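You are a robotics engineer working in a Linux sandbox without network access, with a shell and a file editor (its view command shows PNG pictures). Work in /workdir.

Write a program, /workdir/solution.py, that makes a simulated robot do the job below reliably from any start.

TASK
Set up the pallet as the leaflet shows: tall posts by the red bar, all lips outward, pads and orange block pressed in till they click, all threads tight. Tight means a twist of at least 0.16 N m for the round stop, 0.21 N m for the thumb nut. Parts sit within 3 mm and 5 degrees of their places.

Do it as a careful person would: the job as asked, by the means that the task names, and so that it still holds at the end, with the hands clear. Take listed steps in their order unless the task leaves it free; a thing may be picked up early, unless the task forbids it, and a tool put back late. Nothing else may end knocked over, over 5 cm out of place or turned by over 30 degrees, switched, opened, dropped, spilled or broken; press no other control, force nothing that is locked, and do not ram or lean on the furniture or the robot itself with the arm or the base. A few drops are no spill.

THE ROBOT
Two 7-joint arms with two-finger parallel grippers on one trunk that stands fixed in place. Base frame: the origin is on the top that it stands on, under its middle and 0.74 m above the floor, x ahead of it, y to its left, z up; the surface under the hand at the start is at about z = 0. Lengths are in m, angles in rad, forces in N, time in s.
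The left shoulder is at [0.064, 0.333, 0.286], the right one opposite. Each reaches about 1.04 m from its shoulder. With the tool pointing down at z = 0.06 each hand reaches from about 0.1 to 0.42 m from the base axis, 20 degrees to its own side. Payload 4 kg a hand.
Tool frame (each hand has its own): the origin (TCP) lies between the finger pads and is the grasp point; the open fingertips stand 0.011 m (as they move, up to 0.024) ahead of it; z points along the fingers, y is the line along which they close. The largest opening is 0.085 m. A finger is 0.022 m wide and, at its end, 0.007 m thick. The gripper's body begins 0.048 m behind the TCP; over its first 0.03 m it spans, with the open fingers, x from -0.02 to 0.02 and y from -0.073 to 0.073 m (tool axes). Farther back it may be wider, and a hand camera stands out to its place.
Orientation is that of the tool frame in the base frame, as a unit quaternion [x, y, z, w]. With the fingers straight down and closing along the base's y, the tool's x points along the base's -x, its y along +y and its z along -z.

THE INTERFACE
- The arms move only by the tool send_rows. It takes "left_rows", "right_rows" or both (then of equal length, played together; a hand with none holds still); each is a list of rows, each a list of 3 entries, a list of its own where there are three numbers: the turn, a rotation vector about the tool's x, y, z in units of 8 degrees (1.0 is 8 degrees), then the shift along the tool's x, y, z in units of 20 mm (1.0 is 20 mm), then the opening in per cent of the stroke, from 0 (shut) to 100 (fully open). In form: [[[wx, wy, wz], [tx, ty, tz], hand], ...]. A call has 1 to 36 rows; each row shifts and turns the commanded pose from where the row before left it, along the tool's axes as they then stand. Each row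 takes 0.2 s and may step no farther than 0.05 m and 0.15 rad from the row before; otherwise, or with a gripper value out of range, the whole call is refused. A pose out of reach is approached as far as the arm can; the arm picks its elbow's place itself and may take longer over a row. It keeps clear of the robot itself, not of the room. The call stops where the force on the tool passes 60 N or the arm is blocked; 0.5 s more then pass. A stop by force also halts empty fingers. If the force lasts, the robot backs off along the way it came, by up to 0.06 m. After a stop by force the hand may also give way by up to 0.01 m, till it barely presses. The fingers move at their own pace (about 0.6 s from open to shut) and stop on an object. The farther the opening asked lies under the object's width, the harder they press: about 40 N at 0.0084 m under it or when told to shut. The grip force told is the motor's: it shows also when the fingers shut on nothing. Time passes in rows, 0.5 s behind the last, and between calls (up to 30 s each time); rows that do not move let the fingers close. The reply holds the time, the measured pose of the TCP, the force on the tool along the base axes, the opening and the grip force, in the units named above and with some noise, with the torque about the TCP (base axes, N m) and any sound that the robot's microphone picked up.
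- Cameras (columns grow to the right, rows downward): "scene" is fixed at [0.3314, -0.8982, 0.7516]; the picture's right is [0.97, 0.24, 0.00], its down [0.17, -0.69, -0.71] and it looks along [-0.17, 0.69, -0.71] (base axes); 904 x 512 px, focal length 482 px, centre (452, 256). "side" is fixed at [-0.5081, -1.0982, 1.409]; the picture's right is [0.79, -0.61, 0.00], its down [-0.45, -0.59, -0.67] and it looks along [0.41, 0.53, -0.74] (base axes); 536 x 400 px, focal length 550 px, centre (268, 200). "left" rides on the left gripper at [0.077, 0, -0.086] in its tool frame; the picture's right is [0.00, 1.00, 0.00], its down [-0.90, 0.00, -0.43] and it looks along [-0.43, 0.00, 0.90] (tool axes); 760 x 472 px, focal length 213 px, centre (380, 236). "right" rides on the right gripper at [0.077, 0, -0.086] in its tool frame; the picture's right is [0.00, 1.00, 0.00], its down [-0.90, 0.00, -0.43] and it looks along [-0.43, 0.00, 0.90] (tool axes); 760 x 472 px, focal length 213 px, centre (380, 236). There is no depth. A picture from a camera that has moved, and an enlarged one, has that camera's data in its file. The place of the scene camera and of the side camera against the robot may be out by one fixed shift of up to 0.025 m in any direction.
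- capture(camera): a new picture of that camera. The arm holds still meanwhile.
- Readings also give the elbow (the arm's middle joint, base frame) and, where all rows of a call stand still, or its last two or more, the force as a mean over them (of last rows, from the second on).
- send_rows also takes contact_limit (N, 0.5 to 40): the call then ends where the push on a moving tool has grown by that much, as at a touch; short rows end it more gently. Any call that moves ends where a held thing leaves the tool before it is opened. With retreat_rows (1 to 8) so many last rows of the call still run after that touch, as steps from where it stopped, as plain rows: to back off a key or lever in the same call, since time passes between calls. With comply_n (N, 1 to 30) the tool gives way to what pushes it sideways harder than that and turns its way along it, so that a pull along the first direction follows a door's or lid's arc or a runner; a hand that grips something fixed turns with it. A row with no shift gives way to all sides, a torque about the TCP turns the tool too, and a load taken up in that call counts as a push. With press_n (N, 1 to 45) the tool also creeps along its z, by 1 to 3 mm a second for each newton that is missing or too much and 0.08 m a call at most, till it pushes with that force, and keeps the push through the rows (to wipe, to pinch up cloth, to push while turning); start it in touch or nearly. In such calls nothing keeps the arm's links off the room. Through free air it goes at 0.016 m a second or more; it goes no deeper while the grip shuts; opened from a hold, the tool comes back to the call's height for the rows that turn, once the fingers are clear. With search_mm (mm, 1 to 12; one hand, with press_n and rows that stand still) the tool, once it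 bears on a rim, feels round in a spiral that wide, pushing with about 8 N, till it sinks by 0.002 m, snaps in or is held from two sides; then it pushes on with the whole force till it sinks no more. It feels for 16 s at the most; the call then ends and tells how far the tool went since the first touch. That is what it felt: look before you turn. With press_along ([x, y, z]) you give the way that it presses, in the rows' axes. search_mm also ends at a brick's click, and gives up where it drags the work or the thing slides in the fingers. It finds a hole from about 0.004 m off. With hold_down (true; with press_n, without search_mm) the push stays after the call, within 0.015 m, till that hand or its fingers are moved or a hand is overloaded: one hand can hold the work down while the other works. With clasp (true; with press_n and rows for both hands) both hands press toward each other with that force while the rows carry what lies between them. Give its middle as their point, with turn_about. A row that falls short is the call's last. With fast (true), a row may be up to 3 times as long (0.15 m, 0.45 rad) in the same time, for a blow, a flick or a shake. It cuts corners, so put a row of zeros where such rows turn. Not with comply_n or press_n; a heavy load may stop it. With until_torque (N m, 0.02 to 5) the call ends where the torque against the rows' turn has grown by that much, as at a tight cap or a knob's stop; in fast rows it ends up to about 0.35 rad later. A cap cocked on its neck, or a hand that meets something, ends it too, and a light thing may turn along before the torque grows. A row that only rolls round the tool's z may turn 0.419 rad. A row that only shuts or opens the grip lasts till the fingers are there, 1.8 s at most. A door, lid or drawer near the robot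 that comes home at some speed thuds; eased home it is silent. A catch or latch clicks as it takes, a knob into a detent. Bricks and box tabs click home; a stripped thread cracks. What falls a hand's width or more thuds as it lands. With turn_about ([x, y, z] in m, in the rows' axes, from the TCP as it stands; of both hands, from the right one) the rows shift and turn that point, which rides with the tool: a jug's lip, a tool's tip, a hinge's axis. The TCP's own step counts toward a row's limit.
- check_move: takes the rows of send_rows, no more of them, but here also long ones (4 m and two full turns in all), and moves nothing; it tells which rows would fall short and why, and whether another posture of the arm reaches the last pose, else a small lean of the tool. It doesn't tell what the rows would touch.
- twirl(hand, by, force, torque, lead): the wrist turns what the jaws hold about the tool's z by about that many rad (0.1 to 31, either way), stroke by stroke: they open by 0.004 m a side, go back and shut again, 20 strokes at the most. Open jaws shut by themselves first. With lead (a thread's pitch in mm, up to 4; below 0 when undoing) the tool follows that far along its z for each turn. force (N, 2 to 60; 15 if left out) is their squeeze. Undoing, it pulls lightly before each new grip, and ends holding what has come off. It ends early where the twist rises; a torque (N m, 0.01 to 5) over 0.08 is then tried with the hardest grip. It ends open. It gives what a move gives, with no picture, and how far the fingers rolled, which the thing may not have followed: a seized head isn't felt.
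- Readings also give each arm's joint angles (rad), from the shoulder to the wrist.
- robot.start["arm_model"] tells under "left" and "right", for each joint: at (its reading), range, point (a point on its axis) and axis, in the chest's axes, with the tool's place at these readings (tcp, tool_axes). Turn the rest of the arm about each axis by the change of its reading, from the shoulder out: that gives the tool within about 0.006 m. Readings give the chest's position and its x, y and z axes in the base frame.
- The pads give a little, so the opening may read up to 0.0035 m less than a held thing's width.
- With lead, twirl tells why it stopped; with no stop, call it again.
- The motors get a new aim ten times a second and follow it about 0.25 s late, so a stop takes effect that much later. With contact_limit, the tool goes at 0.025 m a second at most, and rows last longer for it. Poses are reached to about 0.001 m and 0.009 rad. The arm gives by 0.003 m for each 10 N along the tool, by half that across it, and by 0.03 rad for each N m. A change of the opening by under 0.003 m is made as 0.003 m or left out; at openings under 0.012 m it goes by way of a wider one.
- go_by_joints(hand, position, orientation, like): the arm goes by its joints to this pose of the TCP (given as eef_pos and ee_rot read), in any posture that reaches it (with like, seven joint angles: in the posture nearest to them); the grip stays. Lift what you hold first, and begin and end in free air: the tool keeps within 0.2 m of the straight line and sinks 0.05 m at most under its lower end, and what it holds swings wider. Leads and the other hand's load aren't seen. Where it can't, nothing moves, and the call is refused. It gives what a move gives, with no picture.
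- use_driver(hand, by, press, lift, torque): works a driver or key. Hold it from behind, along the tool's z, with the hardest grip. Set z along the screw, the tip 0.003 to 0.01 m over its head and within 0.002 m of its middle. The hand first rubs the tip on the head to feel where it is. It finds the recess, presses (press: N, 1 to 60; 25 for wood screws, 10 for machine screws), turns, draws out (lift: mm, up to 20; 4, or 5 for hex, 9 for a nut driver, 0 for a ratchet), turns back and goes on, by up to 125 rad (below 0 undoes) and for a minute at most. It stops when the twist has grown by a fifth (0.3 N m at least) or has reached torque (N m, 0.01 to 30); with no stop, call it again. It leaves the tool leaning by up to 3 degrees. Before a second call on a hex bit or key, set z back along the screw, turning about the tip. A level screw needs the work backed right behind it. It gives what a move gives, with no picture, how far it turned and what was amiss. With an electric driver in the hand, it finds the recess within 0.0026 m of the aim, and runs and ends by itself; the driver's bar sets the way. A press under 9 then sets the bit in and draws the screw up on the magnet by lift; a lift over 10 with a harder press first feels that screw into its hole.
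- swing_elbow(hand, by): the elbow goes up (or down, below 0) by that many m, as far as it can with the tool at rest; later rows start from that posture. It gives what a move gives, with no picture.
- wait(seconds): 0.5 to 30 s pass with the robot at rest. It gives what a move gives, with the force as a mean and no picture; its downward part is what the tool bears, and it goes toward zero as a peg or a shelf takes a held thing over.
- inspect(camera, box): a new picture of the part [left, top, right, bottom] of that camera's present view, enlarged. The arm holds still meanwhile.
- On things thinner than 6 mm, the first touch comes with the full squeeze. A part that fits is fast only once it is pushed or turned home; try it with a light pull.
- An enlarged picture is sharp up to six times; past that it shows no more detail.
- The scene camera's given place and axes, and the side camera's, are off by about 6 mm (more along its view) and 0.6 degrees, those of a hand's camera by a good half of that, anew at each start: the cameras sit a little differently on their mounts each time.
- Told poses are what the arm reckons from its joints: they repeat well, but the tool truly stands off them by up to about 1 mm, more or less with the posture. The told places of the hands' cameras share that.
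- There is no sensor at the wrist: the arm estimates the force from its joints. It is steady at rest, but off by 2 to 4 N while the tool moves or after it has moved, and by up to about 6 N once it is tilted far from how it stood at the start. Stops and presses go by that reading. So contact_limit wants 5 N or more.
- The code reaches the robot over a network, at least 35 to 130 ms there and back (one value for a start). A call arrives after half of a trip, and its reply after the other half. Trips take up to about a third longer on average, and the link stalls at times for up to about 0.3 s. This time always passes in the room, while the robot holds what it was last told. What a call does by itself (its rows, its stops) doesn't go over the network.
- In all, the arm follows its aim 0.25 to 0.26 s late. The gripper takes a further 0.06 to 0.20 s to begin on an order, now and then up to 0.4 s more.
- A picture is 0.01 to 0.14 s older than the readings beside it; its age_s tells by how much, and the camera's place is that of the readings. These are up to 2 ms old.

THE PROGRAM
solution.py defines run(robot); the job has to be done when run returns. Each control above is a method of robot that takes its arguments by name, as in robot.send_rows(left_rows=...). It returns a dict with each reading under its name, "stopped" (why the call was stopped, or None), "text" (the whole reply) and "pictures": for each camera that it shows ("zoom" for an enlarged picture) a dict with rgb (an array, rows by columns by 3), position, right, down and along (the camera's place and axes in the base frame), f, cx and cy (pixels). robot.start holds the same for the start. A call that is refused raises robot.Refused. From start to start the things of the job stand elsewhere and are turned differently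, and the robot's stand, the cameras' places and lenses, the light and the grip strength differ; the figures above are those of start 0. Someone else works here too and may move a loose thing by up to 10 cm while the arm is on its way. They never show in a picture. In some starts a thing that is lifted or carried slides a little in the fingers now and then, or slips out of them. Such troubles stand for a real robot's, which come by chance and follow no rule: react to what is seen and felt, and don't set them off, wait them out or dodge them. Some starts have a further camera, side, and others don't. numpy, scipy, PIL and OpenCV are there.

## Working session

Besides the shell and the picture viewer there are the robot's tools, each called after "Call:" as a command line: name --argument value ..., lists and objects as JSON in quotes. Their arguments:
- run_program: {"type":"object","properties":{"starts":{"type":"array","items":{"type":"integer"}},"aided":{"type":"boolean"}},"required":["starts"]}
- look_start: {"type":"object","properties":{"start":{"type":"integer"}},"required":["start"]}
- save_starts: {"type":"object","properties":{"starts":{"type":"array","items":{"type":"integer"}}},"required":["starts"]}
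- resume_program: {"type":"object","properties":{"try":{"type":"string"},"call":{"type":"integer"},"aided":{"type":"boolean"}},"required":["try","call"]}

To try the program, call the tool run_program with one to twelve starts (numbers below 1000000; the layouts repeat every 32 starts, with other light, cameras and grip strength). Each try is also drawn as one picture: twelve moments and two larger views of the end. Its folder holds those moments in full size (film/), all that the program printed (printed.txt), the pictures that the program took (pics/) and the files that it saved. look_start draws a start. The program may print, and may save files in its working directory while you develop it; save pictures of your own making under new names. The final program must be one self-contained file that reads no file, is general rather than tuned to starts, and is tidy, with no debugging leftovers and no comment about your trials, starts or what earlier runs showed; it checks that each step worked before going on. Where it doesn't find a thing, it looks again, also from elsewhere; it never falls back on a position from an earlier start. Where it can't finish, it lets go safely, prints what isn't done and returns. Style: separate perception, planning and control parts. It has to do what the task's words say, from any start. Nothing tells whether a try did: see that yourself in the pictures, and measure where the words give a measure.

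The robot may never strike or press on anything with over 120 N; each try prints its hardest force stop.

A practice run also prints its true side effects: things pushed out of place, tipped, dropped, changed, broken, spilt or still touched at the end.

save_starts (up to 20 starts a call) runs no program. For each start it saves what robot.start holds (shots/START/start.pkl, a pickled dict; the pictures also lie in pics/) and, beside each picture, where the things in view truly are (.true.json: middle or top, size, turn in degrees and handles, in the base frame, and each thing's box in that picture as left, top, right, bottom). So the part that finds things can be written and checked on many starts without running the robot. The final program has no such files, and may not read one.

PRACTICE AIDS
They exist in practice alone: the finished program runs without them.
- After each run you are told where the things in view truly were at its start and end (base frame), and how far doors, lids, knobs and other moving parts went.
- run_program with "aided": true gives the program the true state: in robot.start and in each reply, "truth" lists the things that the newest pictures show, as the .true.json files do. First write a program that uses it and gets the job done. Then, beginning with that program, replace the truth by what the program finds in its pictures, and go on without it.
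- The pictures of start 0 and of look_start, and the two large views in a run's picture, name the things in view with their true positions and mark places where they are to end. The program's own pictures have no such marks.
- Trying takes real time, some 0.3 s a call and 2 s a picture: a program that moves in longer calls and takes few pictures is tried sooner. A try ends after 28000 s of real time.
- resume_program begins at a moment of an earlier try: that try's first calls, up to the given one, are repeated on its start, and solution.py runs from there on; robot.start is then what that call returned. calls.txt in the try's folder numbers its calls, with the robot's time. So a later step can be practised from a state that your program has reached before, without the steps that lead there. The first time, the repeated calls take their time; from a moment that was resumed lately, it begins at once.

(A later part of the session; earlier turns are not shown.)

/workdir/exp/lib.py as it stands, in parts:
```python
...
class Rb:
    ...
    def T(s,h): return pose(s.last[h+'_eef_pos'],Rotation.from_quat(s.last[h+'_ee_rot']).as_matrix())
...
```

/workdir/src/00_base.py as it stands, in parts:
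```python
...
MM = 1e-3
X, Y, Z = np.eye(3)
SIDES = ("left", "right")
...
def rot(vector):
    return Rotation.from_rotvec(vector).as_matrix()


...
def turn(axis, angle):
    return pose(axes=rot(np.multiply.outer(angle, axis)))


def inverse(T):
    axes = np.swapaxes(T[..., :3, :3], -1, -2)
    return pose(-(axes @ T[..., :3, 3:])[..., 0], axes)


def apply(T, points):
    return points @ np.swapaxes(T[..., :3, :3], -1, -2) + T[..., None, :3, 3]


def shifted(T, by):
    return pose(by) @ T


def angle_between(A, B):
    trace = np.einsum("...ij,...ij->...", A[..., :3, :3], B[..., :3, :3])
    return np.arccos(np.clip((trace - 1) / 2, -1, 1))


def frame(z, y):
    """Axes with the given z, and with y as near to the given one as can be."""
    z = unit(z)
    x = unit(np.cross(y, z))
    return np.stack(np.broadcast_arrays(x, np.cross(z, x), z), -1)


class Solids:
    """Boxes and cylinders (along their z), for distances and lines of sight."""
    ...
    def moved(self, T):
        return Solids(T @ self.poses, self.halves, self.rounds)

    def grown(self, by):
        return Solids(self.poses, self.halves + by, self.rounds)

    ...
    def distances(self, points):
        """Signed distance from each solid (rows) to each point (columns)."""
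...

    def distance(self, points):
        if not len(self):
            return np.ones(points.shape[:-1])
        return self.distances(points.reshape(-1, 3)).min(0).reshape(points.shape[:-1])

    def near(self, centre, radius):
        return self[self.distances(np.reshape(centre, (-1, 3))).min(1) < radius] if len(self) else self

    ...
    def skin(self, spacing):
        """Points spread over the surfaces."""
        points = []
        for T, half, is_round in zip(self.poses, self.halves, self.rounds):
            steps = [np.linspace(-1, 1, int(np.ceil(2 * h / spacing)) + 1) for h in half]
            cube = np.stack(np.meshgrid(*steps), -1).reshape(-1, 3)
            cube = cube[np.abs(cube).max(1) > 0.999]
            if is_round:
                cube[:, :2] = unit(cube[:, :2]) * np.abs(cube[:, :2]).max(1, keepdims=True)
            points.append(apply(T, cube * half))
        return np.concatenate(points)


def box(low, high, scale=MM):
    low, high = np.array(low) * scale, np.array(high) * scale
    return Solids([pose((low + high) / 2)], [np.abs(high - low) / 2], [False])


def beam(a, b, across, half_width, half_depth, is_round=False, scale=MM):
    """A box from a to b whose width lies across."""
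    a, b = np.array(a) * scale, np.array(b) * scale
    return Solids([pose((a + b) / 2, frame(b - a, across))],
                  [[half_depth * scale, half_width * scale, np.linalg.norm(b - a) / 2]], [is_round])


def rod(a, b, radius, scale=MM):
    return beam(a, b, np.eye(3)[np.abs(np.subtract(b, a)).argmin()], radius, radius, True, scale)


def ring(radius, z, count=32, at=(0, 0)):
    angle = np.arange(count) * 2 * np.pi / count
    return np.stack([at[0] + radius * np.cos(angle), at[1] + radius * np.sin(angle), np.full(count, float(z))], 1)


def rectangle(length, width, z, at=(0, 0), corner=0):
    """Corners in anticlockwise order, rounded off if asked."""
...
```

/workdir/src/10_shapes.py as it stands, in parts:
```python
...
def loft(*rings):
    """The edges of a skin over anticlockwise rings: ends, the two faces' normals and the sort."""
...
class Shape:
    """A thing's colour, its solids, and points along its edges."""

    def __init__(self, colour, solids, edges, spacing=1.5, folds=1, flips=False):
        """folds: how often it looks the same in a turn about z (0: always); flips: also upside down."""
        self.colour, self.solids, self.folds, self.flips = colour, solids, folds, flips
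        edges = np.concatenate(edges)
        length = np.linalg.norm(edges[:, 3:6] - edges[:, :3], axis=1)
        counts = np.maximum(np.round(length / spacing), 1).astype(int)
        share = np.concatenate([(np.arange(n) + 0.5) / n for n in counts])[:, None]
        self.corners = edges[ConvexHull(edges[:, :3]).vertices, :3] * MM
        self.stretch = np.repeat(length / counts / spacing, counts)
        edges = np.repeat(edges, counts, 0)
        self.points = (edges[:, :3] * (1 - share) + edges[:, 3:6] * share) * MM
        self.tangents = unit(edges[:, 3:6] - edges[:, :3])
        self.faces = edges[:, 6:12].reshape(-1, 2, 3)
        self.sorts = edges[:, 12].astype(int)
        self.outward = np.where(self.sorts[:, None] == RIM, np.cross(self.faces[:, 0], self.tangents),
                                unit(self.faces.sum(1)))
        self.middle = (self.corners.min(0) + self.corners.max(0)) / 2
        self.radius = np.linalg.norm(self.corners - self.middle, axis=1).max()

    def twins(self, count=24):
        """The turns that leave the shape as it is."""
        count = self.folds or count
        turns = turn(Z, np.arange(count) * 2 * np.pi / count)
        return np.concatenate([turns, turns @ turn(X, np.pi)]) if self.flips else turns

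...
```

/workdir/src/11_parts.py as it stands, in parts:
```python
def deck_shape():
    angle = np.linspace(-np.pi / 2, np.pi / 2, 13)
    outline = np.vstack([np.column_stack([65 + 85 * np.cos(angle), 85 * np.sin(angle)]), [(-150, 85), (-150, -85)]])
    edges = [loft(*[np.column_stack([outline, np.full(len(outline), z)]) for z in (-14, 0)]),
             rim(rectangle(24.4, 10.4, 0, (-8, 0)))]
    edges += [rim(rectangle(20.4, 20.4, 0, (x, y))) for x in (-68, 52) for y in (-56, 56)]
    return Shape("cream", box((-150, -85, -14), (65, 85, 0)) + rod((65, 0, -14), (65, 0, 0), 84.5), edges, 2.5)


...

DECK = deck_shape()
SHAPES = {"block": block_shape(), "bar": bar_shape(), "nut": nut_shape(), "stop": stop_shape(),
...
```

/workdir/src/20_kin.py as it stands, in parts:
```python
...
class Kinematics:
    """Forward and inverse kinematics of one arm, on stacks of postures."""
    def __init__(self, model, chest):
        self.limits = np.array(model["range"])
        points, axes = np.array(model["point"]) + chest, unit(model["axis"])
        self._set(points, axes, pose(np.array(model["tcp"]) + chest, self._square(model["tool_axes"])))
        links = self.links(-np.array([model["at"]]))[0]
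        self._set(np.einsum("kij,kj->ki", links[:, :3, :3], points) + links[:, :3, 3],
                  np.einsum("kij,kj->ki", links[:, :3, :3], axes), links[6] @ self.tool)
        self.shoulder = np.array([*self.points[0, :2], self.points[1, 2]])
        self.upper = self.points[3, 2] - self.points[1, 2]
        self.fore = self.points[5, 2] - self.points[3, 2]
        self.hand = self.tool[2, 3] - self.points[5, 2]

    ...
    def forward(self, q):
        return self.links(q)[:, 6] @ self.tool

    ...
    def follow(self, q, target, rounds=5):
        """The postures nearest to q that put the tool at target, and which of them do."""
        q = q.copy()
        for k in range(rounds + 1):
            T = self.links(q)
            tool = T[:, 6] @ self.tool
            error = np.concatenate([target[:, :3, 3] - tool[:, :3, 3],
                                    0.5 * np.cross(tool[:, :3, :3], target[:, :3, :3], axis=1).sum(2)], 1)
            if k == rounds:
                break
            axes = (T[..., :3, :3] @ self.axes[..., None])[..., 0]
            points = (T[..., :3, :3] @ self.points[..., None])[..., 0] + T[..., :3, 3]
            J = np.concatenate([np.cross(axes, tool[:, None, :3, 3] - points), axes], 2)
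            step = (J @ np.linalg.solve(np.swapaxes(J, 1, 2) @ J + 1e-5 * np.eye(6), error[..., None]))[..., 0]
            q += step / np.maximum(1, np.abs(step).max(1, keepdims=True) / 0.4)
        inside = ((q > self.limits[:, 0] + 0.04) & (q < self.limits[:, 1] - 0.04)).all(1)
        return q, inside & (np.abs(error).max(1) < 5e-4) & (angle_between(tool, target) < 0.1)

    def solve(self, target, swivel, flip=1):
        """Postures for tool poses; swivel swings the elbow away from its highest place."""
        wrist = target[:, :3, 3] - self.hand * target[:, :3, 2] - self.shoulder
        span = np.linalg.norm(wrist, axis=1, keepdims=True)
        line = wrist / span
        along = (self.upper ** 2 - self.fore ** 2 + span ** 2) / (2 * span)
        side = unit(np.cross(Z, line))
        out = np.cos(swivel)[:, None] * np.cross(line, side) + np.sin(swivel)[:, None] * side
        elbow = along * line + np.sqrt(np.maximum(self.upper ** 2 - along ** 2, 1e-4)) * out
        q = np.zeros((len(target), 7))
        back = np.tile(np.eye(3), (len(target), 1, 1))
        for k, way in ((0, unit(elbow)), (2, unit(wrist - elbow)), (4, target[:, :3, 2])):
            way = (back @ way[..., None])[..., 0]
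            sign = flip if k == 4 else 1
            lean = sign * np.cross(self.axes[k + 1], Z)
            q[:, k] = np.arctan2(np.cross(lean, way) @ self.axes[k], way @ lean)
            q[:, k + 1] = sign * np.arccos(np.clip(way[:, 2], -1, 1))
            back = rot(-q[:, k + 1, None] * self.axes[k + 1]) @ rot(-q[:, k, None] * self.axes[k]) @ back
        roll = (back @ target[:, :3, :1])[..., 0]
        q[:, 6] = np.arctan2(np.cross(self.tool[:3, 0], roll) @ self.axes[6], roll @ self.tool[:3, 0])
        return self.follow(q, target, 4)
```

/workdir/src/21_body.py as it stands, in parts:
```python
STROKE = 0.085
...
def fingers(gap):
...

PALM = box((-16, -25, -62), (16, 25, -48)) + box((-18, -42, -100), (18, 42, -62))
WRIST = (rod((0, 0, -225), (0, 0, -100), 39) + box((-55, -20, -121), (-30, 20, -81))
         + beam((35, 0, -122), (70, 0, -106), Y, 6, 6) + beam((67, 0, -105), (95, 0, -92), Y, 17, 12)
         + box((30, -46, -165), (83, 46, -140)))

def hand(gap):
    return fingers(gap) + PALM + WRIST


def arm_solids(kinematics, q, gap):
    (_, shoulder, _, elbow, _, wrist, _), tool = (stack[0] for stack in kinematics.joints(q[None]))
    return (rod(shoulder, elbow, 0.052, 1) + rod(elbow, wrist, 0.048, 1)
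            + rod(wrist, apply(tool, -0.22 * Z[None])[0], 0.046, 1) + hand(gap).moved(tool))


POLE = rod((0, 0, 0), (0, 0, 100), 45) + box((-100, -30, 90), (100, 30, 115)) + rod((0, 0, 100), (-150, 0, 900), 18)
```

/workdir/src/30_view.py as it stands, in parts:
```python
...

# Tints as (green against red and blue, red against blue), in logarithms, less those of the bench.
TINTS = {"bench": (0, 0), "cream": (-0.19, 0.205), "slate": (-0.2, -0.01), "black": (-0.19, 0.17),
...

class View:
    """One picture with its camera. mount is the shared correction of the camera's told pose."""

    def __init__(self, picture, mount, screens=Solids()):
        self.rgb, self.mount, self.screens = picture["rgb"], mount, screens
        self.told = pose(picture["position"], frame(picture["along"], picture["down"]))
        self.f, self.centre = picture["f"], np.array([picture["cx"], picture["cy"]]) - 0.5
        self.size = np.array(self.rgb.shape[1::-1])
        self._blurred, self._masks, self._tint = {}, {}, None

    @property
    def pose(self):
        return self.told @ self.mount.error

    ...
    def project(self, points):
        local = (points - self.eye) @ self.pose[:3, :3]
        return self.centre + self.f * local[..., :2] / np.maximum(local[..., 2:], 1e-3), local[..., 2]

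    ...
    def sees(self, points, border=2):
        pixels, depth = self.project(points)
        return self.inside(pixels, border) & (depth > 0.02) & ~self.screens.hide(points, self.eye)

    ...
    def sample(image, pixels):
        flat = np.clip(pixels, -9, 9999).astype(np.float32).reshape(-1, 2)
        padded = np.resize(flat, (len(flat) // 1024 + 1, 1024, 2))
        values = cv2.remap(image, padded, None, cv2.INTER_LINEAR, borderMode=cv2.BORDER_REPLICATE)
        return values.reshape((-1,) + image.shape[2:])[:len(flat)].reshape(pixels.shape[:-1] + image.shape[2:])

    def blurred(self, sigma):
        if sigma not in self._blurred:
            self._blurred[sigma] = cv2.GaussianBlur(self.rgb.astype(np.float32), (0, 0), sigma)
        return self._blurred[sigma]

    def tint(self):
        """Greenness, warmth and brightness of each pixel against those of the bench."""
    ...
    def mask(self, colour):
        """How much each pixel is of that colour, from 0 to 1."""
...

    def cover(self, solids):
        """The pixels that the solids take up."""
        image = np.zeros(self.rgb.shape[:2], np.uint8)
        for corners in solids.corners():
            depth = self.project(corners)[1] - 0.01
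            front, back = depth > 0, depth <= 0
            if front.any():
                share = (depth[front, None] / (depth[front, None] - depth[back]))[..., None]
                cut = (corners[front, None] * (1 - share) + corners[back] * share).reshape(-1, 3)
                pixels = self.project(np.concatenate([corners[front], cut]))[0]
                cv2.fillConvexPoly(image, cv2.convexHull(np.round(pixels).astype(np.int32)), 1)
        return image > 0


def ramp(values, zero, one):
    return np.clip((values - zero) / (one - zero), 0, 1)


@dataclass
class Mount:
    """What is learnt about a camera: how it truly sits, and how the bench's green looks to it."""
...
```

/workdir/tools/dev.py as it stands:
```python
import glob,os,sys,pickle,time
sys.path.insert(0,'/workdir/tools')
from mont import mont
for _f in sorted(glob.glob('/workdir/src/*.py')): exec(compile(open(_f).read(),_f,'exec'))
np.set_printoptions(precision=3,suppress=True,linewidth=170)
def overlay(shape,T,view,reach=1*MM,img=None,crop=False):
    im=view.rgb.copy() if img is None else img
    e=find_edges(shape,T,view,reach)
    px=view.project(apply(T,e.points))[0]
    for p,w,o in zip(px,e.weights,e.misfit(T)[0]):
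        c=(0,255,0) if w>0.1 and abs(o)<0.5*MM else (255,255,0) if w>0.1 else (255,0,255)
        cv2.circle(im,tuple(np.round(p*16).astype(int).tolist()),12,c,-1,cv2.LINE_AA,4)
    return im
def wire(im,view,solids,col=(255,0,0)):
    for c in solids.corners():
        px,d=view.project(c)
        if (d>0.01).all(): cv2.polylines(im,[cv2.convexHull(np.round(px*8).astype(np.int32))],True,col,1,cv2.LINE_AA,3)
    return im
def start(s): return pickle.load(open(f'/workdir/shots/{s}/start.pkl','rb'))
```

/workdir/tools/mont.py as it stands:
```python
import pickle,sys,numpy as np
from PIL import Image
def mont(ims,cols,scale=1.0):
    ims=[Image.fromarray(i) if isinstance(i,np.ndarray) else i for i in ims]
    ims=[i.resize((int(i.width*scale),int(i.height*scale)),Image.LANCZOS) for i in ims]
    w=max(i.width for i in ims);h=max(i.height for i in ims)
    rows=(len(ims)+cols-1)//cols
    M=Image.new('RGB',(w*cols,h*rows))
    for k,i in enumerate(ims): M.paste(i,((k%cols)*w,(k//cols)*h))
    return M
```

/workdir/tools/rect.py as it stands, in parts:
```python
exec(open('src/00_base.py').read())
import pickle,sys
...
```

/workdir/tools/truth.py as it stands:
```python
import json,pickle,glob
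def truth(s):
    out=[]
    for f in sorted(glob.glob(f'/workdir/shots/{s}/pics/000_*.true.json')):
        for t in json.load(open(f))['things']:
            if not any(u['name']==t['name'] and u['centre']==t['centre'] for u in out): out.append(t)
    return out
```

View /workdir/view/a.png

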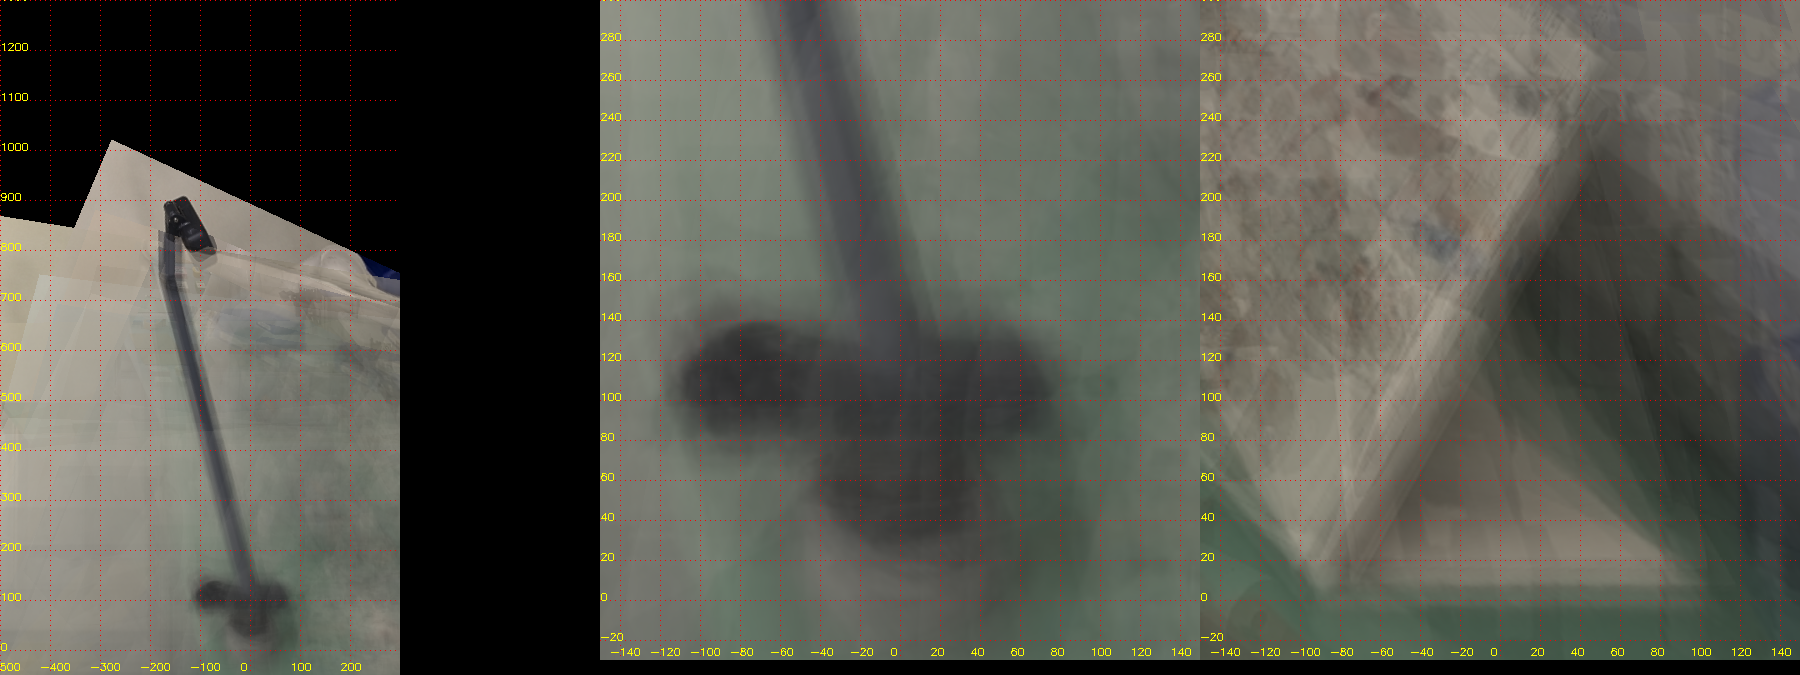

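```bash
cd /workdir && python3 - <<'E'
s=open('src/21_body.py').read()
s=s[:s.index('POLE =')]+'''def trunk_solids(shoulders):
    """What stands fixed: the camera mast between the arms, and each arm's foot."""
    solids = (rod((0, 0, 0), (0, 0, 100), 44) + box((-112, -30, 88), (80, 30, 128))
              + rod((0, 0, 120), (-168, 0, 745), 20) + box((-190, -90, 740), (-65, 90, 915)))
    for shoulder in shoulders:
        foot = rod((0, 0, 0), (0, 0, 335), 49) + box((-62, -28, 0), (0, 28, 125))
        solids += foot.moved(pose(shoulder * (1, 1, 0)))
    return solids
'''
s=s.replace('PALM = box((-16, -25, -62), (16, 25, -48))','PALM = box((-13, -25, -62), (13, 25, -49))')
open('src/21_body.py','w').write(s)
s=open('src/30_view.py').read()
a=s.index('# Tints as');b=s.index('class View')
s=s[:a]+'\n'+s[b:]
s=s.replace('=\n\n\nclass View','=\n\nclass View')
open('src/30_view.py','w').write(s)
s=open('src/11_parts.py').read()
s=s.replace('''DECK = deck_shape()''','''def tray_shape(length, width, height):
    edges = [loft(rectangle(length, width, 0, corner=8), rectangle(length, width, height, corner=8))]
    return Shape("slate", box((-length / 2, -width / 2, 0), (length / 2, width / 2, height)), edges, 3,
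                 folds=4 if length == width else 2)


def leaflet_shape():
    """A card on an easel, leaning back along y."""
    lean = pose((0, -96, 2), rot(X * np.radians(60)))
    edges = [loft(*[apply(lean, rectangle(420, 300, z, (0, 150))) for z in (-2, 1)])]
    card = box((-210, 0, -3), (210, 300, 1)).moved(pose(lean[:3, 3] * MM, lean[:3, :3]))
    return Shape("cream", card + box((-210, -96, 0), (210, 96, 3)), edges, 5)


# The bench's top, and what stands about it: x points to its back, y along it to the wall.
BENCH = np.array([0.425, 0.65])
BINS = box((248, -530, 310), (430, -390, 416)) + box((248, 390, 310), (430, 530, 416))
NEXT_BENCH = box((-425, -1300, -30), (425, -690, 0))
ROOM = (box((410, -1500, -100), (900, 1500, 1500)) + box((-1500, 670, -100), (900, 1200, 1500)) + BINS
        + box((-425, -1500, -100), (425, -720, 110)) + box((100, -1500, 0), (425, -850, 300)))

DECK = deck_shape()
LEAFLET = leaflet_shape()
TRAYS = {"pad board": tray_shape(210, 180, 14), "post holder": tray_shape(170, 170, 18)}''')
open('src/11_parts.py','w').write(s)
E
cat > src/32_scene.py <<'E'


def ground_grid(low, high, cell, z=0.0):
    xs, ys = (np.arange(a, b, cell) for a, b in zip(low, high))
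    return np.stack(np.broadcast_arrays(xs[:, None], ys[None], z), -1)


def find_bench(views):
    """The bench's frame: its green top gives the place, the blue bins and the next bench the way round."""
    cell, grid = 0.01, ground_grid((-1.5, -1.5), (1.501, 1.501), 0.01)
    points = grid.reshape(-1, 3)
    green = np.max([np.where(view.sees(points), view.sample(view.mask("bench"), view.project(points)[0]), -1)
                    for view in views], 0).reshape(grid.shape[:2])
    evidence = np.where(green < 0, 0, 1.15 * green - 0.15).astype(np.float32)
    found = []
    for yaw in np.radians(np.arange(-90, 90, 1.5)):
        turned = cv2.warpAffine(evidence, cv2.getRotationMatrix2D((150, 150), -np.degrees(yaw), 1), evidence.shape)
        sums = cv2.blur(turned, tuple(int(round(2 * half / cell)) | 1 for half in BENCH[::-1]))
        best = np.unravel_index(sums.argmax(), sums.shape)
        found.append((sums[best], turn(Z, yaw) @ pose(grid[best])))
    bench = max(found, key=lambda item: item[0])[1]

    def blueness(T):
        marks = apply(T, np.concatenate([BINS.skin(0.03), NEXT_BENCH.skin(0.08)]))
        return sum((view.sees(marks) * ramp(view.sample(view.tint(), view.project(marks)[0])[:, 1], -0.12, -0.25)).sum()
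                   for view in views)
    return max((bench, bench @ turn(Z, np.pi)), key=blueness), blueness(bench), blueness(bench @ turn(Z, np.pi))
E
cat >> tools/dev.py <<'E'
def start_views(st,cams=None):
    ks={h:Kinematics(st['arm_model'][h],np.array(st['chest position'])) for h in SIDES}
    body=trunk_solids([k.shoulder for k in ks.values()])
    for h in SIDES: body+=arm_solids(ks[h],np.array(st[h+'_joint angles']),0.085)
    out=[]
    for c,p in st['pictures'].items():
        if cams is None or c in cams:
            out.append(View(p,Mount(),body[body.distances(np.array([p['position']]))[:,0]>0.01]))
    return out,ks
def eul(T): return (T[:3,3]*1e3).round(1),Rotation.from_matrix(T[:3,:3]).as_euler('xyz',degrees=True).round(1)
E
cat > /tmp/t1.py <<'E'
from dev import *
from truth import truth
for s in range(32):
    st=start(s);vs,ks=start_views(st,('scene','left','right'));t=time.time()
    B,a,b=find_bench(vs)
    bins=[apply(inverse(B),np.array([t['centre']]))[0,:2] for t in truth(s) if 'bin' in t['name']]
    room=ROOM.moved(B)
    d=[room.distance(arm_solids(ks[h],np.array(st[h+'_joint angles']),0.085).skin(0.02)).min() for h in SIDES]
    print(s,B[:2,3],eul(B)[1][2],round(a),round(b),bins,np.array(d),round(time.time()-t,1), 'side' in st['pictures'])
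E
PYTHONPATH=$PYTHONPATH:tools python3 /tmp/t1.py
```

```text
0 [ 0.32 -0.09] 0.0 118 0 [array([ 0.343, -0.47 ])] [0.201 0.05 ] 0.5 True
1 [0.33 0.1 ] 0.0 2 0 [] [0.173 0.144] 0.4 True
2 [0.33 0.2 ] 0.0 39 0 [] [0.185 0.234] 0.4 True
3 [ 0.33 -0.21] 0.0 140 1 [] [0.076 0.16 ] 0.3 True
4 [0.28 0.15] 0.0 8 0 [] [0.167 0.184] 0.3 True
5 [0.33 0.1 ] 0.0 66 0 [array([0.333, 0.46 ])] [0.078 0.174] 0.4 True
6 [0.32 0.05] 0.0 42 0 [array([ 0.343, -0.46 ])] [0.229 0.061] 0.4 True
7 [0.33 0.  ] 0.0 45 1 [array([ 0.333, -0.46 ])] [0.285 0.051] 0.4 True
8 [0.33 0.1 ] 0.0 8 0 [array([ 0.333, -0.46 ])] [0.183 0.13 ] 0.3 True
9 [0.33 0.09] 0.0 65 0 [array([ 0.333, -0.45 ])] [0.238 0.139] 0.4 True
10 [0.33 0.  ] 0.0 105 0 [array([ 0.333, -0.46 ])] [0.143 0.12 ] 0.4 True
11 [ 0.344 -0.161] 1.5 49 0 [array([ 0.305, -0.507]), array([0.33 , 0.413])] [0.118 0.141] 0.3 True
12 [0.33 0.1 ] 0.0 5 0 [array([ 0.333, -0.46 ])] [0.262 0.138] 0.4 True
13 [ 0.33 -0.2 ] 0.0 119 4 [] [0.088 0.299] 0.5 True
14 [0.343 0.101] -1.5 147 0 [array([ 0.332, -0.453])] [0.268 0.148] 0.4 True
15 [0.31 0.2 ] 0.0 3 0 [array([0.353, 0.46 ])] [0.059 0.232] 0.4 True
16 [ 0.33 -0.01] 0.0 31 0 [array([ 0.333, -0.45 ])] [0.142 0.082] 0.3 True
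17 [ 0.33 -0.2 ] 0.0 36 4 [array([ 0.333, -0.46 ])] [0.088 0.104] 0.4 True
18 [0.32 0.05] 0.0 7 0 [array([ 0.343, -0.46 ])] [0.232 0.014] 0.3 True
19 [ 0.32 -0.1 ] 0.0 124 1 [array([ 0.343, -0.46 ])] [0.137 0.101] 0.4 True
20 [0.33 0.  ] 0.0 80 0 [array([ 0.333, -0.46 ])] [0.287 0.035] 0.3 True
21 [0.32 0.1 ] 0.0 5 0 [array([ 0.343, -0.46 ])] [0.242 0.142] 0.4 True
22 [ 0.33 -0.1 ] 0.0 68 0 [array([ 0.333, -0.46 ])] [0.142 0.115] 0.3 True
23 [ 0.12 -0.25] 180.0 5 15 [] [0.149 0.247] 0.3 True
24 [ 0.32 -0.1 ] 0.0 96 6 [array([ 0.343, -0.46 ])] [0.189 0.064] 0.4 True
25 [0.34 0.  ] 0.0 0 0 [array([ 0.323, -0.46 ])] [0.238 0.112] 0.4 True
26 [ 0.35 -0.21] 0.0 83 0 [array([ 0.313, -0.45 ])] [0.08  0.122] 0.3 True
27 [0.34 0.05] 0.0 156 1 [array([ 0.323, -0.46 ])] [0.257 0.051] 0.3 True
28 [ 0.15 -0.27] 180.0 35 81 [] [0.128 0.273] 0.3 True
29 [ 0.33 -0.05] 0.0 38 0 [array([ 0.333, -0.46 ])] [0.142 0.098] 0.4 True
30 [ 0.29 -0.05] 0.0 3 0 [array([ 0.323, -0.46 ])] [0.238 0.041] 0.3 True
31 [0.33 0.19] 0.0 0 0 [array([0.333, 0.47 ])] [0.088 0.24 ] 0.3 True
```

```bash
cd /workdir && python3 - <<'E'
s=open('src/32_scene.py').read()
a=s.index('    def blueness')
s=s[:a]+'''    around = ground_grid(-BENCH - 0.3, BENCH + 0.3, 0.03).reshape(-1, 3)
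    beyond = np.abs(around[:, :2]) - BENCH
    around = around[(beyond.max(1) > 0.07) & (beyond.min(1) < 0)]
    walled = np.where((around[:, :2] > BENCH).any(1), 1, -1)
    around = apply(bench, around)
    votes = 0
    for view in views:
        greenness, warmth, _ = view.sample(view.tint(), view.project(around)[0]).T
        votes += (view.sees(around) * (greenness < -0.1) * walled * np.clip(warmth - 0.07, -0.1, 0.1)).sum()
    return (bench if votes > 0 else bench @ turn(Z, np.pi)), votes, 0
'''
s=s.replace("the blue bins and the next bench the way round","and the beige walls on two sides the way round")
open('src/32_scene.py','w').write(s)
E
cat > /tmp/t1.py <<'E'
from dev import *
for s in range(32):
    st=start(s);o=[]
    for cams in (('scene','left','right'),None):
        vs,ks=start_views(st,cams);B,a,b=find_bench(vs);o+=[B[:2,3],eul(B)[1][2],round(a)]
    print(s,*o,end=' |  ' if s%2==0 else '\n')
E
PYTHONPATH=$PYTHONPATH:tools python3 /tmp/t1.py
```

```text
0 [ 0.32 -0.09] 0.0 54 [ 0.32 -0.09] 0.0 73 |  1 [0.33 0.1 ] 0.0 52 [0.32 0.1 ] 0.0 76
2 [0.33 0.2 ] 0.0 63 [0.33 0.2 ] 0.0 78 |  3 [ 0.33 -0.21] 0.0 62 [ 0.33 -0.2 ] 0.0 86
4 [0.28 0.15] 0.0 69 [0.27 0.15] 0.0 94 |  5 [0.33 0.1 ] 0.0 59 [0.33 0.09] 0.0 100
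6 [0.32 0.05] 0.0 51 [0.32 0.04] 0.0 79 |  7 [0.33 0.  ] 0.0 58 [0.32 0.  ] 0.0 86
8 [0.33 0.1 ] 0.0 69 [0.33 0.11] 0.0 83 |  9 [0.33 0.09] 0.0 55 [0.33 0.1 ] 0.0 53
10 [0.33 0.  ] 0.0 71 [ 0.33 -0.01] 0.0 59 |  11 [ 0.344 -0.161] 1.5 63 [ 0.344 -0.161] 1.5 84
12 [0.33 0.1 ] 0.0 61 [0.31 0.1 ] 0.0 103 |  13 [ 0.33 -0.2 ] 0.0 68 [ 0.32 -0.2 ] 0.0 79
14 [0.343 0.101] -1.5 65 [0.34 0.1 ] 0.0 85 |  15 [0.31 0.2 ] 0.0 66 [0.32 0.2 ] 0.0 73
16 [ 0.33 -0.01] 0.0 49 [ 0.33 -0.01] 0.0 74 |  17 [ 0.33 -0.2 ] 0.0 62 [ 0.32 -0.2 ] 0.0 82
18 [0.32 0.05] 0.0 52 [0.32 0.05] 0.0 56 |  19 [ 0.32 -0.1 ] 0.0 72 [ 0.32 -0.1 ] 0.0 88
20 [0.33 0.  ] 0.0 73 [0.34 0.  ] 0.0 90 |  21 [0.32 0.1 ] 0.0 58 [0.32 0.11] 0.0 59
22 [ 0.33 -0.1 ] 0.0 55 [ 0.33 -0.1 ] 0.0 62 |  23 [ 0.12 -0.25] 180.0 -19 [ 0.12 -0.25] 180.0 -44
24 [ 0.32 -0.1 ] 0.0 67 [ 0.32 -0.11] 0.0 93 |  25 [0.34 0.  ] 0.0 48 [0.32 0.  ] 0.0 71
26 [ 0.35 -0.21] 0.0 49 [ 0.34 -0.21] 0.0 69 |  27 [0.34 0.05] 0.0 99 [0.33 0.05] 0.0 97
28 [ 0.15 -0.27] 180.0 -25 [ 0.15 -0.27] 180.0 -51 |  29 [ 0.33 -0.05] 0.0 54 [ 0.34 -0.04] 0.0 52
30 [ 0.29 -0.05] 0.0 56 [ 0.27 -0.04] 0.0 82 |  31 [0.33 0.19] 0.0 43 [0.33 0.19] 0.0 76
```

```bash
cd /workdir && python3 - <<'E'
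s=open('src/32_scene.py').read()
s=s.replace("    return (bench if votes > 0 else bench @ turn(Z, np.pi)), votes, 0\n","    return bench if votes > 0 else bench @ turn(Z, np.pi)\n")
open('src/32_scene.py','w').write(s)

s=open('src/00_base.py').read()
a=s.index('    def distance(self, points):');b=s.index('    def near(')
s=s[:a]+'''    def distance(self, points, far=0.06):
        """Signed distance from each point to the nearest solid, counted up to far."""
        flat = points.reshape(-1, 3)
        result = np.full(len(flat), far)
        for k in range(0, len(flat), 8000):
            chunk = flat[k:k + 8000]
            low, high = chunk.min(0) - far, chunk.max(0) + far
            close = self[((self.poses[:, :3, 3] + self.extents > low) & (self.poses[:, :3, 3] - self.extents < high)).all(1)]
            if len(close):
                result[k:k + 8000] = np.minimum(close.distances(chunk).min(0), far)
        return result.reshape(points.shape[:-1])

    @functools.cached_property
    def extents(self):
        return (np.abs(self.poses[:, :3, :3]) @ self.halves[..., None])[..., 0]

'''+s[b:]
s=s.replace('''            points.append(apply(T, cube * half))
        return np.concatenate(points)
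''','''            points.append(apply(T, cube * half))
        points = np.concatenate(points)
        return points[self.distance(points) > -MM]
''')
s=s.replace('''def box(low''','''def joined(solids):
    return sum(solids, Solids())


def box(low''')
s=s.replace('''def frame(z, y):''','''def between(A, B, share):
    """The poses on the straight way from A to B."""
    share = np.asarray(share, float)[..., None]
    return pose(A[:3, 3] + share * (B - A)[:3, 3],
                A[:3, :3] @ rot(share * Rotation.from_matrix(A[:3, :3].T @ B[:3, :3]).as_rotvec()))


def circle(count):
    return np.arange(count) * 2 * np.pi / count


def ramp(values, zero, one):
    return np.clip((values - zero) / (one - zero), 0, 1)


def frame(z, y):''')
s=s.replace("    angle = np.arange(count) * 2 * np.pi / count\n    return np.stack([at[0]","    angle = circle(count)\n    return np.stack([at[0]")
open('src/00_base.py','w').write(s)

s=open('src/10_shapes.py').read()
s=s.replace("def __init__(self, colour, solids, edges, spacing=1.5, folds=1, flips=False):","def __init__(self, colour, solids, edges, spacing=1.5, folds=1, flips=False, unseen=Solids()):")
s=s.replace("        edges = np.concatenate(edges)\n","        self.bulk = solids + unseen\n        edges = np.concatenate(edges)\n")
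s=s.replace("turn(Z, np.arange(count) * 2 * np.pi / count)","turn(Z, circle(count))")
open('src/10_shapes.py','w').write(s)

s=open('src/11_parts.py').read()
s=s.replace('''    return Shape("cream", box((-150, -85, -14), (65, 85, 0)) + rod((65, 0, -14), (65, 0, 0), 84.5), edges, 2.5)''',
'''    plate = box((-150, -85, -14), (65, 85, 0)) + rod((65, 0, -14), (65, 0, 0), 84.5)
    studs = rod((-128, 28, 0), (-128, 28, 32), 3) + rod((-128, -28, 0), (-128, -28, 32), 3) + rod((112, 0, 0), (112, 0, 16), 4)
    return Shape("cream", plate, edges, 2.5, unseen=studs + box((-135, -70, -26), (100, 70, -10)))''')
s=s.replace('''    return Shape("cream", card + box((-210, -96, 0), (210, 96, 3)), edges, 5)''',
'''    prop = beam((0, 35, 0), (0, 35, 110), X, 130, 62) + beam((0, 70, 0), (0, 20, 200), X, 130, 28)
    return Shape("cream", card, edges, 5, unseen=prop + box((-210, -96, 0), (210, 96, 3)))''')
s=s.replace("DECK = deck_shape()","DECK, DECK_TOP = deck_shape(), 26 * MM")
open('src/11_parts.py','w').write(s)

s=open('src/30_view.py').read()
s=s.replace('''def ramp(values, zero, one):
    return np.clip((values - zero) / (one - zero), 0, 1)


''','')
a=s.index('    def blurred(self');b=s.index('    def cover(')
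s=s[:a]+'''    @functools.lru_cache(maxsize=32)
    def blurred(self, sigma):
        return cv2.GaussianBlur(self.rgb.astype(np.float32), (0, 0), sigma)

    @functools.lru_cache(maxsize=16)
    def tint(self):
        """Greenness, warmth and brightness of each pixel against those of the bench."""
        r, g, b = np.moveaxis(np.log(self.blurred(1) + 4), -1, 0)
        tint = np.stack([g - (r + b) / 2, r - b, (r + g + b) / 3], -1)
        coarse = tint[::4, ::4]
        green = coarse[(coarse[..., 0] > 0.16) & (np.abs(coarse[..., 1]) < 0.4) & (coarse[..., 2] > 3.6)]
        if len(green) > 0.12 * coarse[..., 0].size:
            self.mount.bench = np.median(green, 0)
        return tint - self.mount.bench.astype(np.float32)

    @functools.lru_cache(maxsize=96)
    def mask(self, colour):
        """How much each pixel is of that colour, from 0 to 1."""
        green, warm, light = np.moveaxis(self.tint(), -1, 0)
        if colour == "bench":
            return ramp(green, -0.13, -0.07) * ramp(np.abs(warm), 0.25, 0.15)
        if colour == "blue":
            return ramp(warm, -0.3, -0.6)
        if colour in ("red", "orange"):
            redness = ramp((green + 0.19) / np.maximum(warm - 0.2, 0.1), -0.15, -0.3)
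            return ramp(warm, 0.45, 0.8) * (redness if colour == "red" else 1 - redness)
        grey = ramp(green, -0.07, -0.13) * ramp(green, -0.36, -0.28) * ramp(warm, 0.5, 0.36)
        if colour == "cream":
            return grey * ramp(warm, 0.07, 0.13) * ramp(light, -0.95, -0.65)
        if colour == "black":
            return grey * ramp(warm, 0.04, 0.11) * ramp(light, -0.2, -0.45)
        return grey * ramp(warm, 0.11, 0.05) * ramp(warm, -0.3, -0.18) * ramp(light, 0.35, 0.15)

'''+s[b:]
s=s.replace("        self._blurred, self._masks, self._tint = {}, {}, None\n","")
open('src/30_view.py','w').write(s)

s=open('src/20_kin.py').read()
s=s.replace("        self.limits = np.array(model[\"range\"])\n","        self.limits = np.array(model[\"range\"])\n")
a=s.index('        inside = ((q >');b=s.index('    def solve(')
s=s[:a]+'''        return q, (self.play(q) > 0.04) & (np.abs(error).max(1) < 5e-4) & (angle_between(tool, target) < 0.1)

    def play(self, q):
        """How far the postures keep from the joints' ends, and from a straight elbow."""
        return np.minimum(np.minimum(q - self.limits[:, 0], self.limits[:, 1] - q).min(1), q[:, 3] - 0.15)

'''+s[b:]
s=s.replace('def solve(self, target, swivel, flip=1):\n        """Postures for tool poses; swivel swings the elbow away from its highest place."""','def guess(self, target, swivel):\n        """Postures for tool poses, good to a centimetre; swivel swings the elbow away from its highest place."""')
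s=s.replace("out = np.cos(swivel)[:, None] * np.cross(line, side) + np.sin(swivel)[:, None] * side","out = np.cos(swivel) * np.cross(line, side) + np.sin(swivel) * side")
s=s.replace('''            sign = flip if k == 4 else 1
            lean = sign * np.cross(self.axes[k + 1], Z)
''','''            lean = np.cross(self.axes[k + 1], Z)
''').replace("q[:, k + 1] = sign * np.arccos","q[:, k + 1] = np.arccos")
s=s.replace("        return self.follow(q, target, 4)\n",'''        leans_back = np.abs(q[:, 2]) > np.pi / 2
        q[leans_back, :3] = (q[leans_back, :3] * (1, -1, 1) + (0, np.pi, 0)) % (2 * np.pi) - np.pi
        return q
''')
open('src/20_kin.py','w').write(s)

s=open('src/21_body.py').read()
a=s.index('def hand(gap)');b=s.index('def trunk_solids')
s=s[:a]+'''def hand(gap):
    return fingers(gap) + PALM + WRIST


@functools.cache
def hand_skin(gap_mm, spacing):
    """Points over the hand, closer together on the fingers."""
    return np.concatenate([fingers(gap_mm * MM)[[0, 1, 5, 6]].skin(spacing),
                           (fingers(gap_mm * MM)[[2, 3, 4, 7, 8, 9]] + (PALM + WRIST).grown(3 * MM)).skin(2.2 * spacing)])


@dataclass(eq=False)
class Arm:
    """The state of one arm, as last read."""
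    side: str
    kinematics: Kinematics
    q: np.ndarray = None
    tool: np.ndarray = None
    gap: float = STROKE
    force: np.ndarray = None

    def links(self):
        (_, shoulder, _, elbow, _, wrist, _), tool = (stack[0] for stack in self.kinematics.joints(self.q[None]))
        return (rod(shoulder, elbow, 0.055, 1) + rod(elbow, wrist, 0.05, 1)
                + rod(wrist, apply(tool, -0.22 * Z[None])[0], 0.048, 1))

    def bulk(self):
        """The arm as an obstacle."""
        joints = self.kinematics.joints(self.q[None])[0][0, [3, 5]]
        return (self.links() + joined(rod(joint - 0.055 * Z, joint + 0.055 * Z, 0.06, 1) for joint in joints)
                + box((-55, -76, -225), (98, 76, 25)).moved(self.tool))


'''+s[b:]
open('src/21_body.py','w').write(s)
E
cat > src/40_space.py <<'E'


# =============================================================================
# Planning
# =============================================================================

SWIVELS = (0, 0.35, -0.35, 0.7, -0.7, 1.05, -1.05)
BALLS = np.array([(link, share, radius) for link, radius, shares in ((0, 0.06, np.linspace(0.3, 1, 7)),
                                                                     (1, 0.053, np.linspace(0.15, 1, 7)),
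                                                                     (2, 0.048, (0.15, 0.3))) for share in shares])


class Space:
    """Where one arm can go among the obstacles."""

    def __init__(self, arm, obstacles):
        self.arm, self.kinematics, self.obstacles = arm, arm.kinematics, obstacles

    def hand_room(self, tools, points):
        """For each tool pose, how far the points that ride with the tool keep from the obstacles."""
        rooms = [self.obstacles.distance(apply(tools[k:k + 400].astype(np.float32), points.astype(np.float32)), 0.03)
                 .min(1) for k in range(0, len(tools), 400)]
        return np.concatenate(rooms) if rooms else np.zeros(0)

    def arm_room(self, q):
        """For each posture, how far the links keep from the obstacles, and the hand from the upper arm."""
        joints, tool = self.kinematics.joints(q)
        chain = np.concatenate([joints[:, [1, 3, 5]], tool[:, None, :3, 3]], 1)
        link, share = BALLS[:, 0].astype(int), BALLS[:, 1, None]
        balls = chain[:, link] * (1 - share) + chain[:, link + 1] * share
        room = (self.obstacles.distance(balls, 0.12) - BALLS[:, 2]).min(1)
        corners = apply(tool, rectangle(0.15, 0.14, -0.08, (0.02, 0))) - chain[:, :1]
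        corners = np.concatenate([corners, tool[:, None, :3, 3] - chain[:, :1]], 1)
        upper = (chain[:, 1] - chain[:, 0])[:, None]
        along = np.clip((corners * upper).sum(2) / (upper ** 2).sum(2), 0, 1)[..., None]
        return np.minimum(room, np.linalg.norm(corners - along * upper, axis=2).min(1) - 0.06)

    def strain(self, q, room):
        """The cost of postures that come near the joints' ends or the obstacles."""
        play = self.kinematics.play(q)
        return np.where((play > 0.05) & (room > 0.012), 1.5 * ramp(play, 0.3, 0) ** 2 + 2 * ramp(room, 0.05, 0.01), np.inf)

    def postures(self, tools, exact=True, swivels=SWIVELS):
        """The best posture for each tool pose, and its cost (infinite where there is none)."""
        best, costs = np.zeros((len(tools), 7)), np.full(len(tools), np.inf)
        wrist = tools[:, :3, 3] - self.kinematics.hand * tools[:, :3, 2]
        span = np.linalg.norm(wrist - self.kinematics.shoulder, axis=1)
        within = (span > 0.24) & (span < 0.735)
        for swivel in swivels:
            todo = np.flatnonzero(within & (costs > 0.3 + 0.6 * abs(swivel)))
            q = self.kinematics.guess(tools[todo], swivel)
            ok = self.kinematics.play(q) > (0 if exact else 0.1)
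            todo, q = todo[ok], q[ok]
            if exact and len(todo):
                q, ok = self.kinematics.follow(q, tools[todo], 4)
                todo, q = todo[ok], q[ok]
            if len(todo):
                cost = self.strain(q, self.arm_room(q)) + 0.6 * abs(swivel)
                better = cost < costs[todo]
                best[todo[better]], costs[todo[better]] = q[better], cost[better]
        return best, costs

    def glide(self, q, tools):
        """Follows the tool through poses as rows would: the postures reached, as far as they are sound."""
        reached = []
        for tool in tools:
            (q,), (ok,) = self.kinematics.follow(q[None], tool[None])
            if not ok or self.arm_room(q[None])[0] < 0.008:
                break
            reached.append(q)
        return reached

    def _room_along(self, a, b, points):
        q = np.linspace(a, b, int(np.abs(b - a).max() / 0.03) + 2)
        return np.minimum(self.arm_room(q), self.hand_room(self.kinematics.forward(q), points))

    def path(self, goal, points, rng):
        """Postures that lead clear of everything from the arm's own to the goal, or None."""
        ends = np.array([self.arm.q, goal])
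        tools = self.kinematics.forward(ends)
        at_ends = np.minimum(self.arm_room(ends), self.hand_room(tools, points))

        def free(a, b):
            room = self._room_along(a, b, points)
            away = np.abs(np.linspace(a, b, len(room))[:, None] - ends).max(2)
            return (room > np.minimum((at_ends - 2 * MM + 0.04 * away).min(1), 0.022)).all()

        if free(*ends):
            return [goal]
        for height in (0.05, 0.12, 0.2):
            raised, ok = self.kinematics.follow(ends, shifted(tools, height * Z), 8)
            way = [ends[0], *raised[ok], goal]
            if all(free(a, b) for a, b in zip(way, way[1:])):
                return self._shortened(way, free)
        trees = [[(end, None)] for end in ends]
        low, high = self.kinematics.limits.T + [[0.1], [-0.1]]
        for k in range(1500):
            aim = np.clip(ends[0] + rng.random() * (goal - ends[0]) + rng.normal(0, 0.3 + k / 800, 7), low, high)
            first = self._grow(trees[k % 2], aim, free, 1)
            second = self._grow(trees[1 - k % 2], first[0], free, 20)
            if second[0] is first[0]:
                halves = [self._branch(node) for node in ((first, second) if k % 2 == 0 else (second, first))]
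                return self._shortened(halves[0][::-1] + halves[1][1:], free)
        return None

    @staticmethod
    def _grow(tree, aim, free, steps):
        node = min(tree, key=lambda item: np.abs(item[0] - aim).sum())
        for _ in range(steps):
            far = np.abs(aim - node[0]).max()
            q = aim if far < 0.5 else node[0] + (aim - node[0]) * 0.5 / far
            if node[0] is aim or not free(node[0], q):
                break
            node = (q, node)
            tree.append(node)
        return node

    @staticmethod
    def _branch(node):
        postures = []
        while node:
            postures.append(node[0])
            node = node[1]
        return postures

    @staticmethod
    def _shortened(way, free):
        kept, k = [], 0
        while k < len(way) - 1:
            k = next((j for j in range(len(way) - 1, k + 1, -1) if free(way[k], way[j])), k + 1)
            kept.append(way[k])
        return kept
E
cat > /tmp/t1.py <<'E'
from dev import *
st=start(0)
k=Kinematics(st['arm_model']['right'],np.array(st['chest position']))
rng=np.random.default_rng(0)
T=pose(rng.uniform([0,-0.7,0.05],[0.6,0.2,0.6],(20000,3)),rot(rng.normal(0,0.3,(20000,3)))@rot(rng.uniform(-3.14,3.14,(20000,1))*Z)@np.diag([-1.,1,-1]))
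t=time.time();q=k.guess(T,0.35);print(time.time()-t);ok=k.play(q)>0.1
F=k.forward(q);print(ok.mean(),np.linalg.norm((F-T)[ok,:3,3],axis=1).max(),angle_between(F,T)[ok].max())
a=Arm('right',k,np.array(st['right_joint angles']));a.tool=k.forward(a.q[None])[0]
B=pose([0.32,-0.1,0]);sp=Space(a,ROOM.moved(B)+trunk_solids([k.shoulder,k.shoulder*[1,-1,1]]))
t=time.time();q,c=sp.postures(T,False);print(time.time()-t,np.isfinite(c).mean())
t=time.time();q,c=sp.postures(T[:2000]);print(time.time()-t,np.isfinite(c).mean())
for s in (0.005,0.008,0.012,0.02): print(s,len(hand_skin(40,s)))
t=time.time();r=sp.hand_room(T[:2000],hand_skin(40,0.006));print(time.time()-t)
g=q[np.isfinite(c)&(r>0.02)]
for i in range(8):
    t=time.time();p=sp.path(g[i],hand_skin(85,0.012),rng);print(None if p is None else len(p),round(time.time()-t,2),end='; ')
E
PYTHONPATH=$PYTHONPATH:tools python3 /tmp/t1.py
```

```text
0.016801834106445312
0.6093 0.017638644622239106 0.00020960989289128435
0.39612817764282227 0.25965
0.1429290771484375 0.269
0.005 1762
0.008 776
0.012 446
0.02 201
0.25599169731140137
None 2.57; None 2.29; None 2.46; None 2.32; None 2.31; None 2.28; None 2.5; None 2.29; 
```

```bash
cd /workdir && sed -i 's/np.linspace(0.3, 1, 7)),/np.linspace(0.42, 1, 6)),/' src/40_space.py && sed -i 's/(0, 0, 335), 49/(0, 0, 290), 49/' src/21_body.py && PYTHONPATH=$PYTHONPATH:tools python3 /tmp/t1.py
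```

```text
0.021209716796875
0.6093 0.017638644622239106 0.00020960989289128435
0.12676262855529785 0.65115
0.0516047477722168 0.6885
0.005 1762
0.008 776
0.012 446
0.02 201
0.26622891426086426
1 0.01; 2 0.01; 2 0.03; 2 0.04; 2 0.01; 1 0.0; 1 0.0; 1 0.0; 
```

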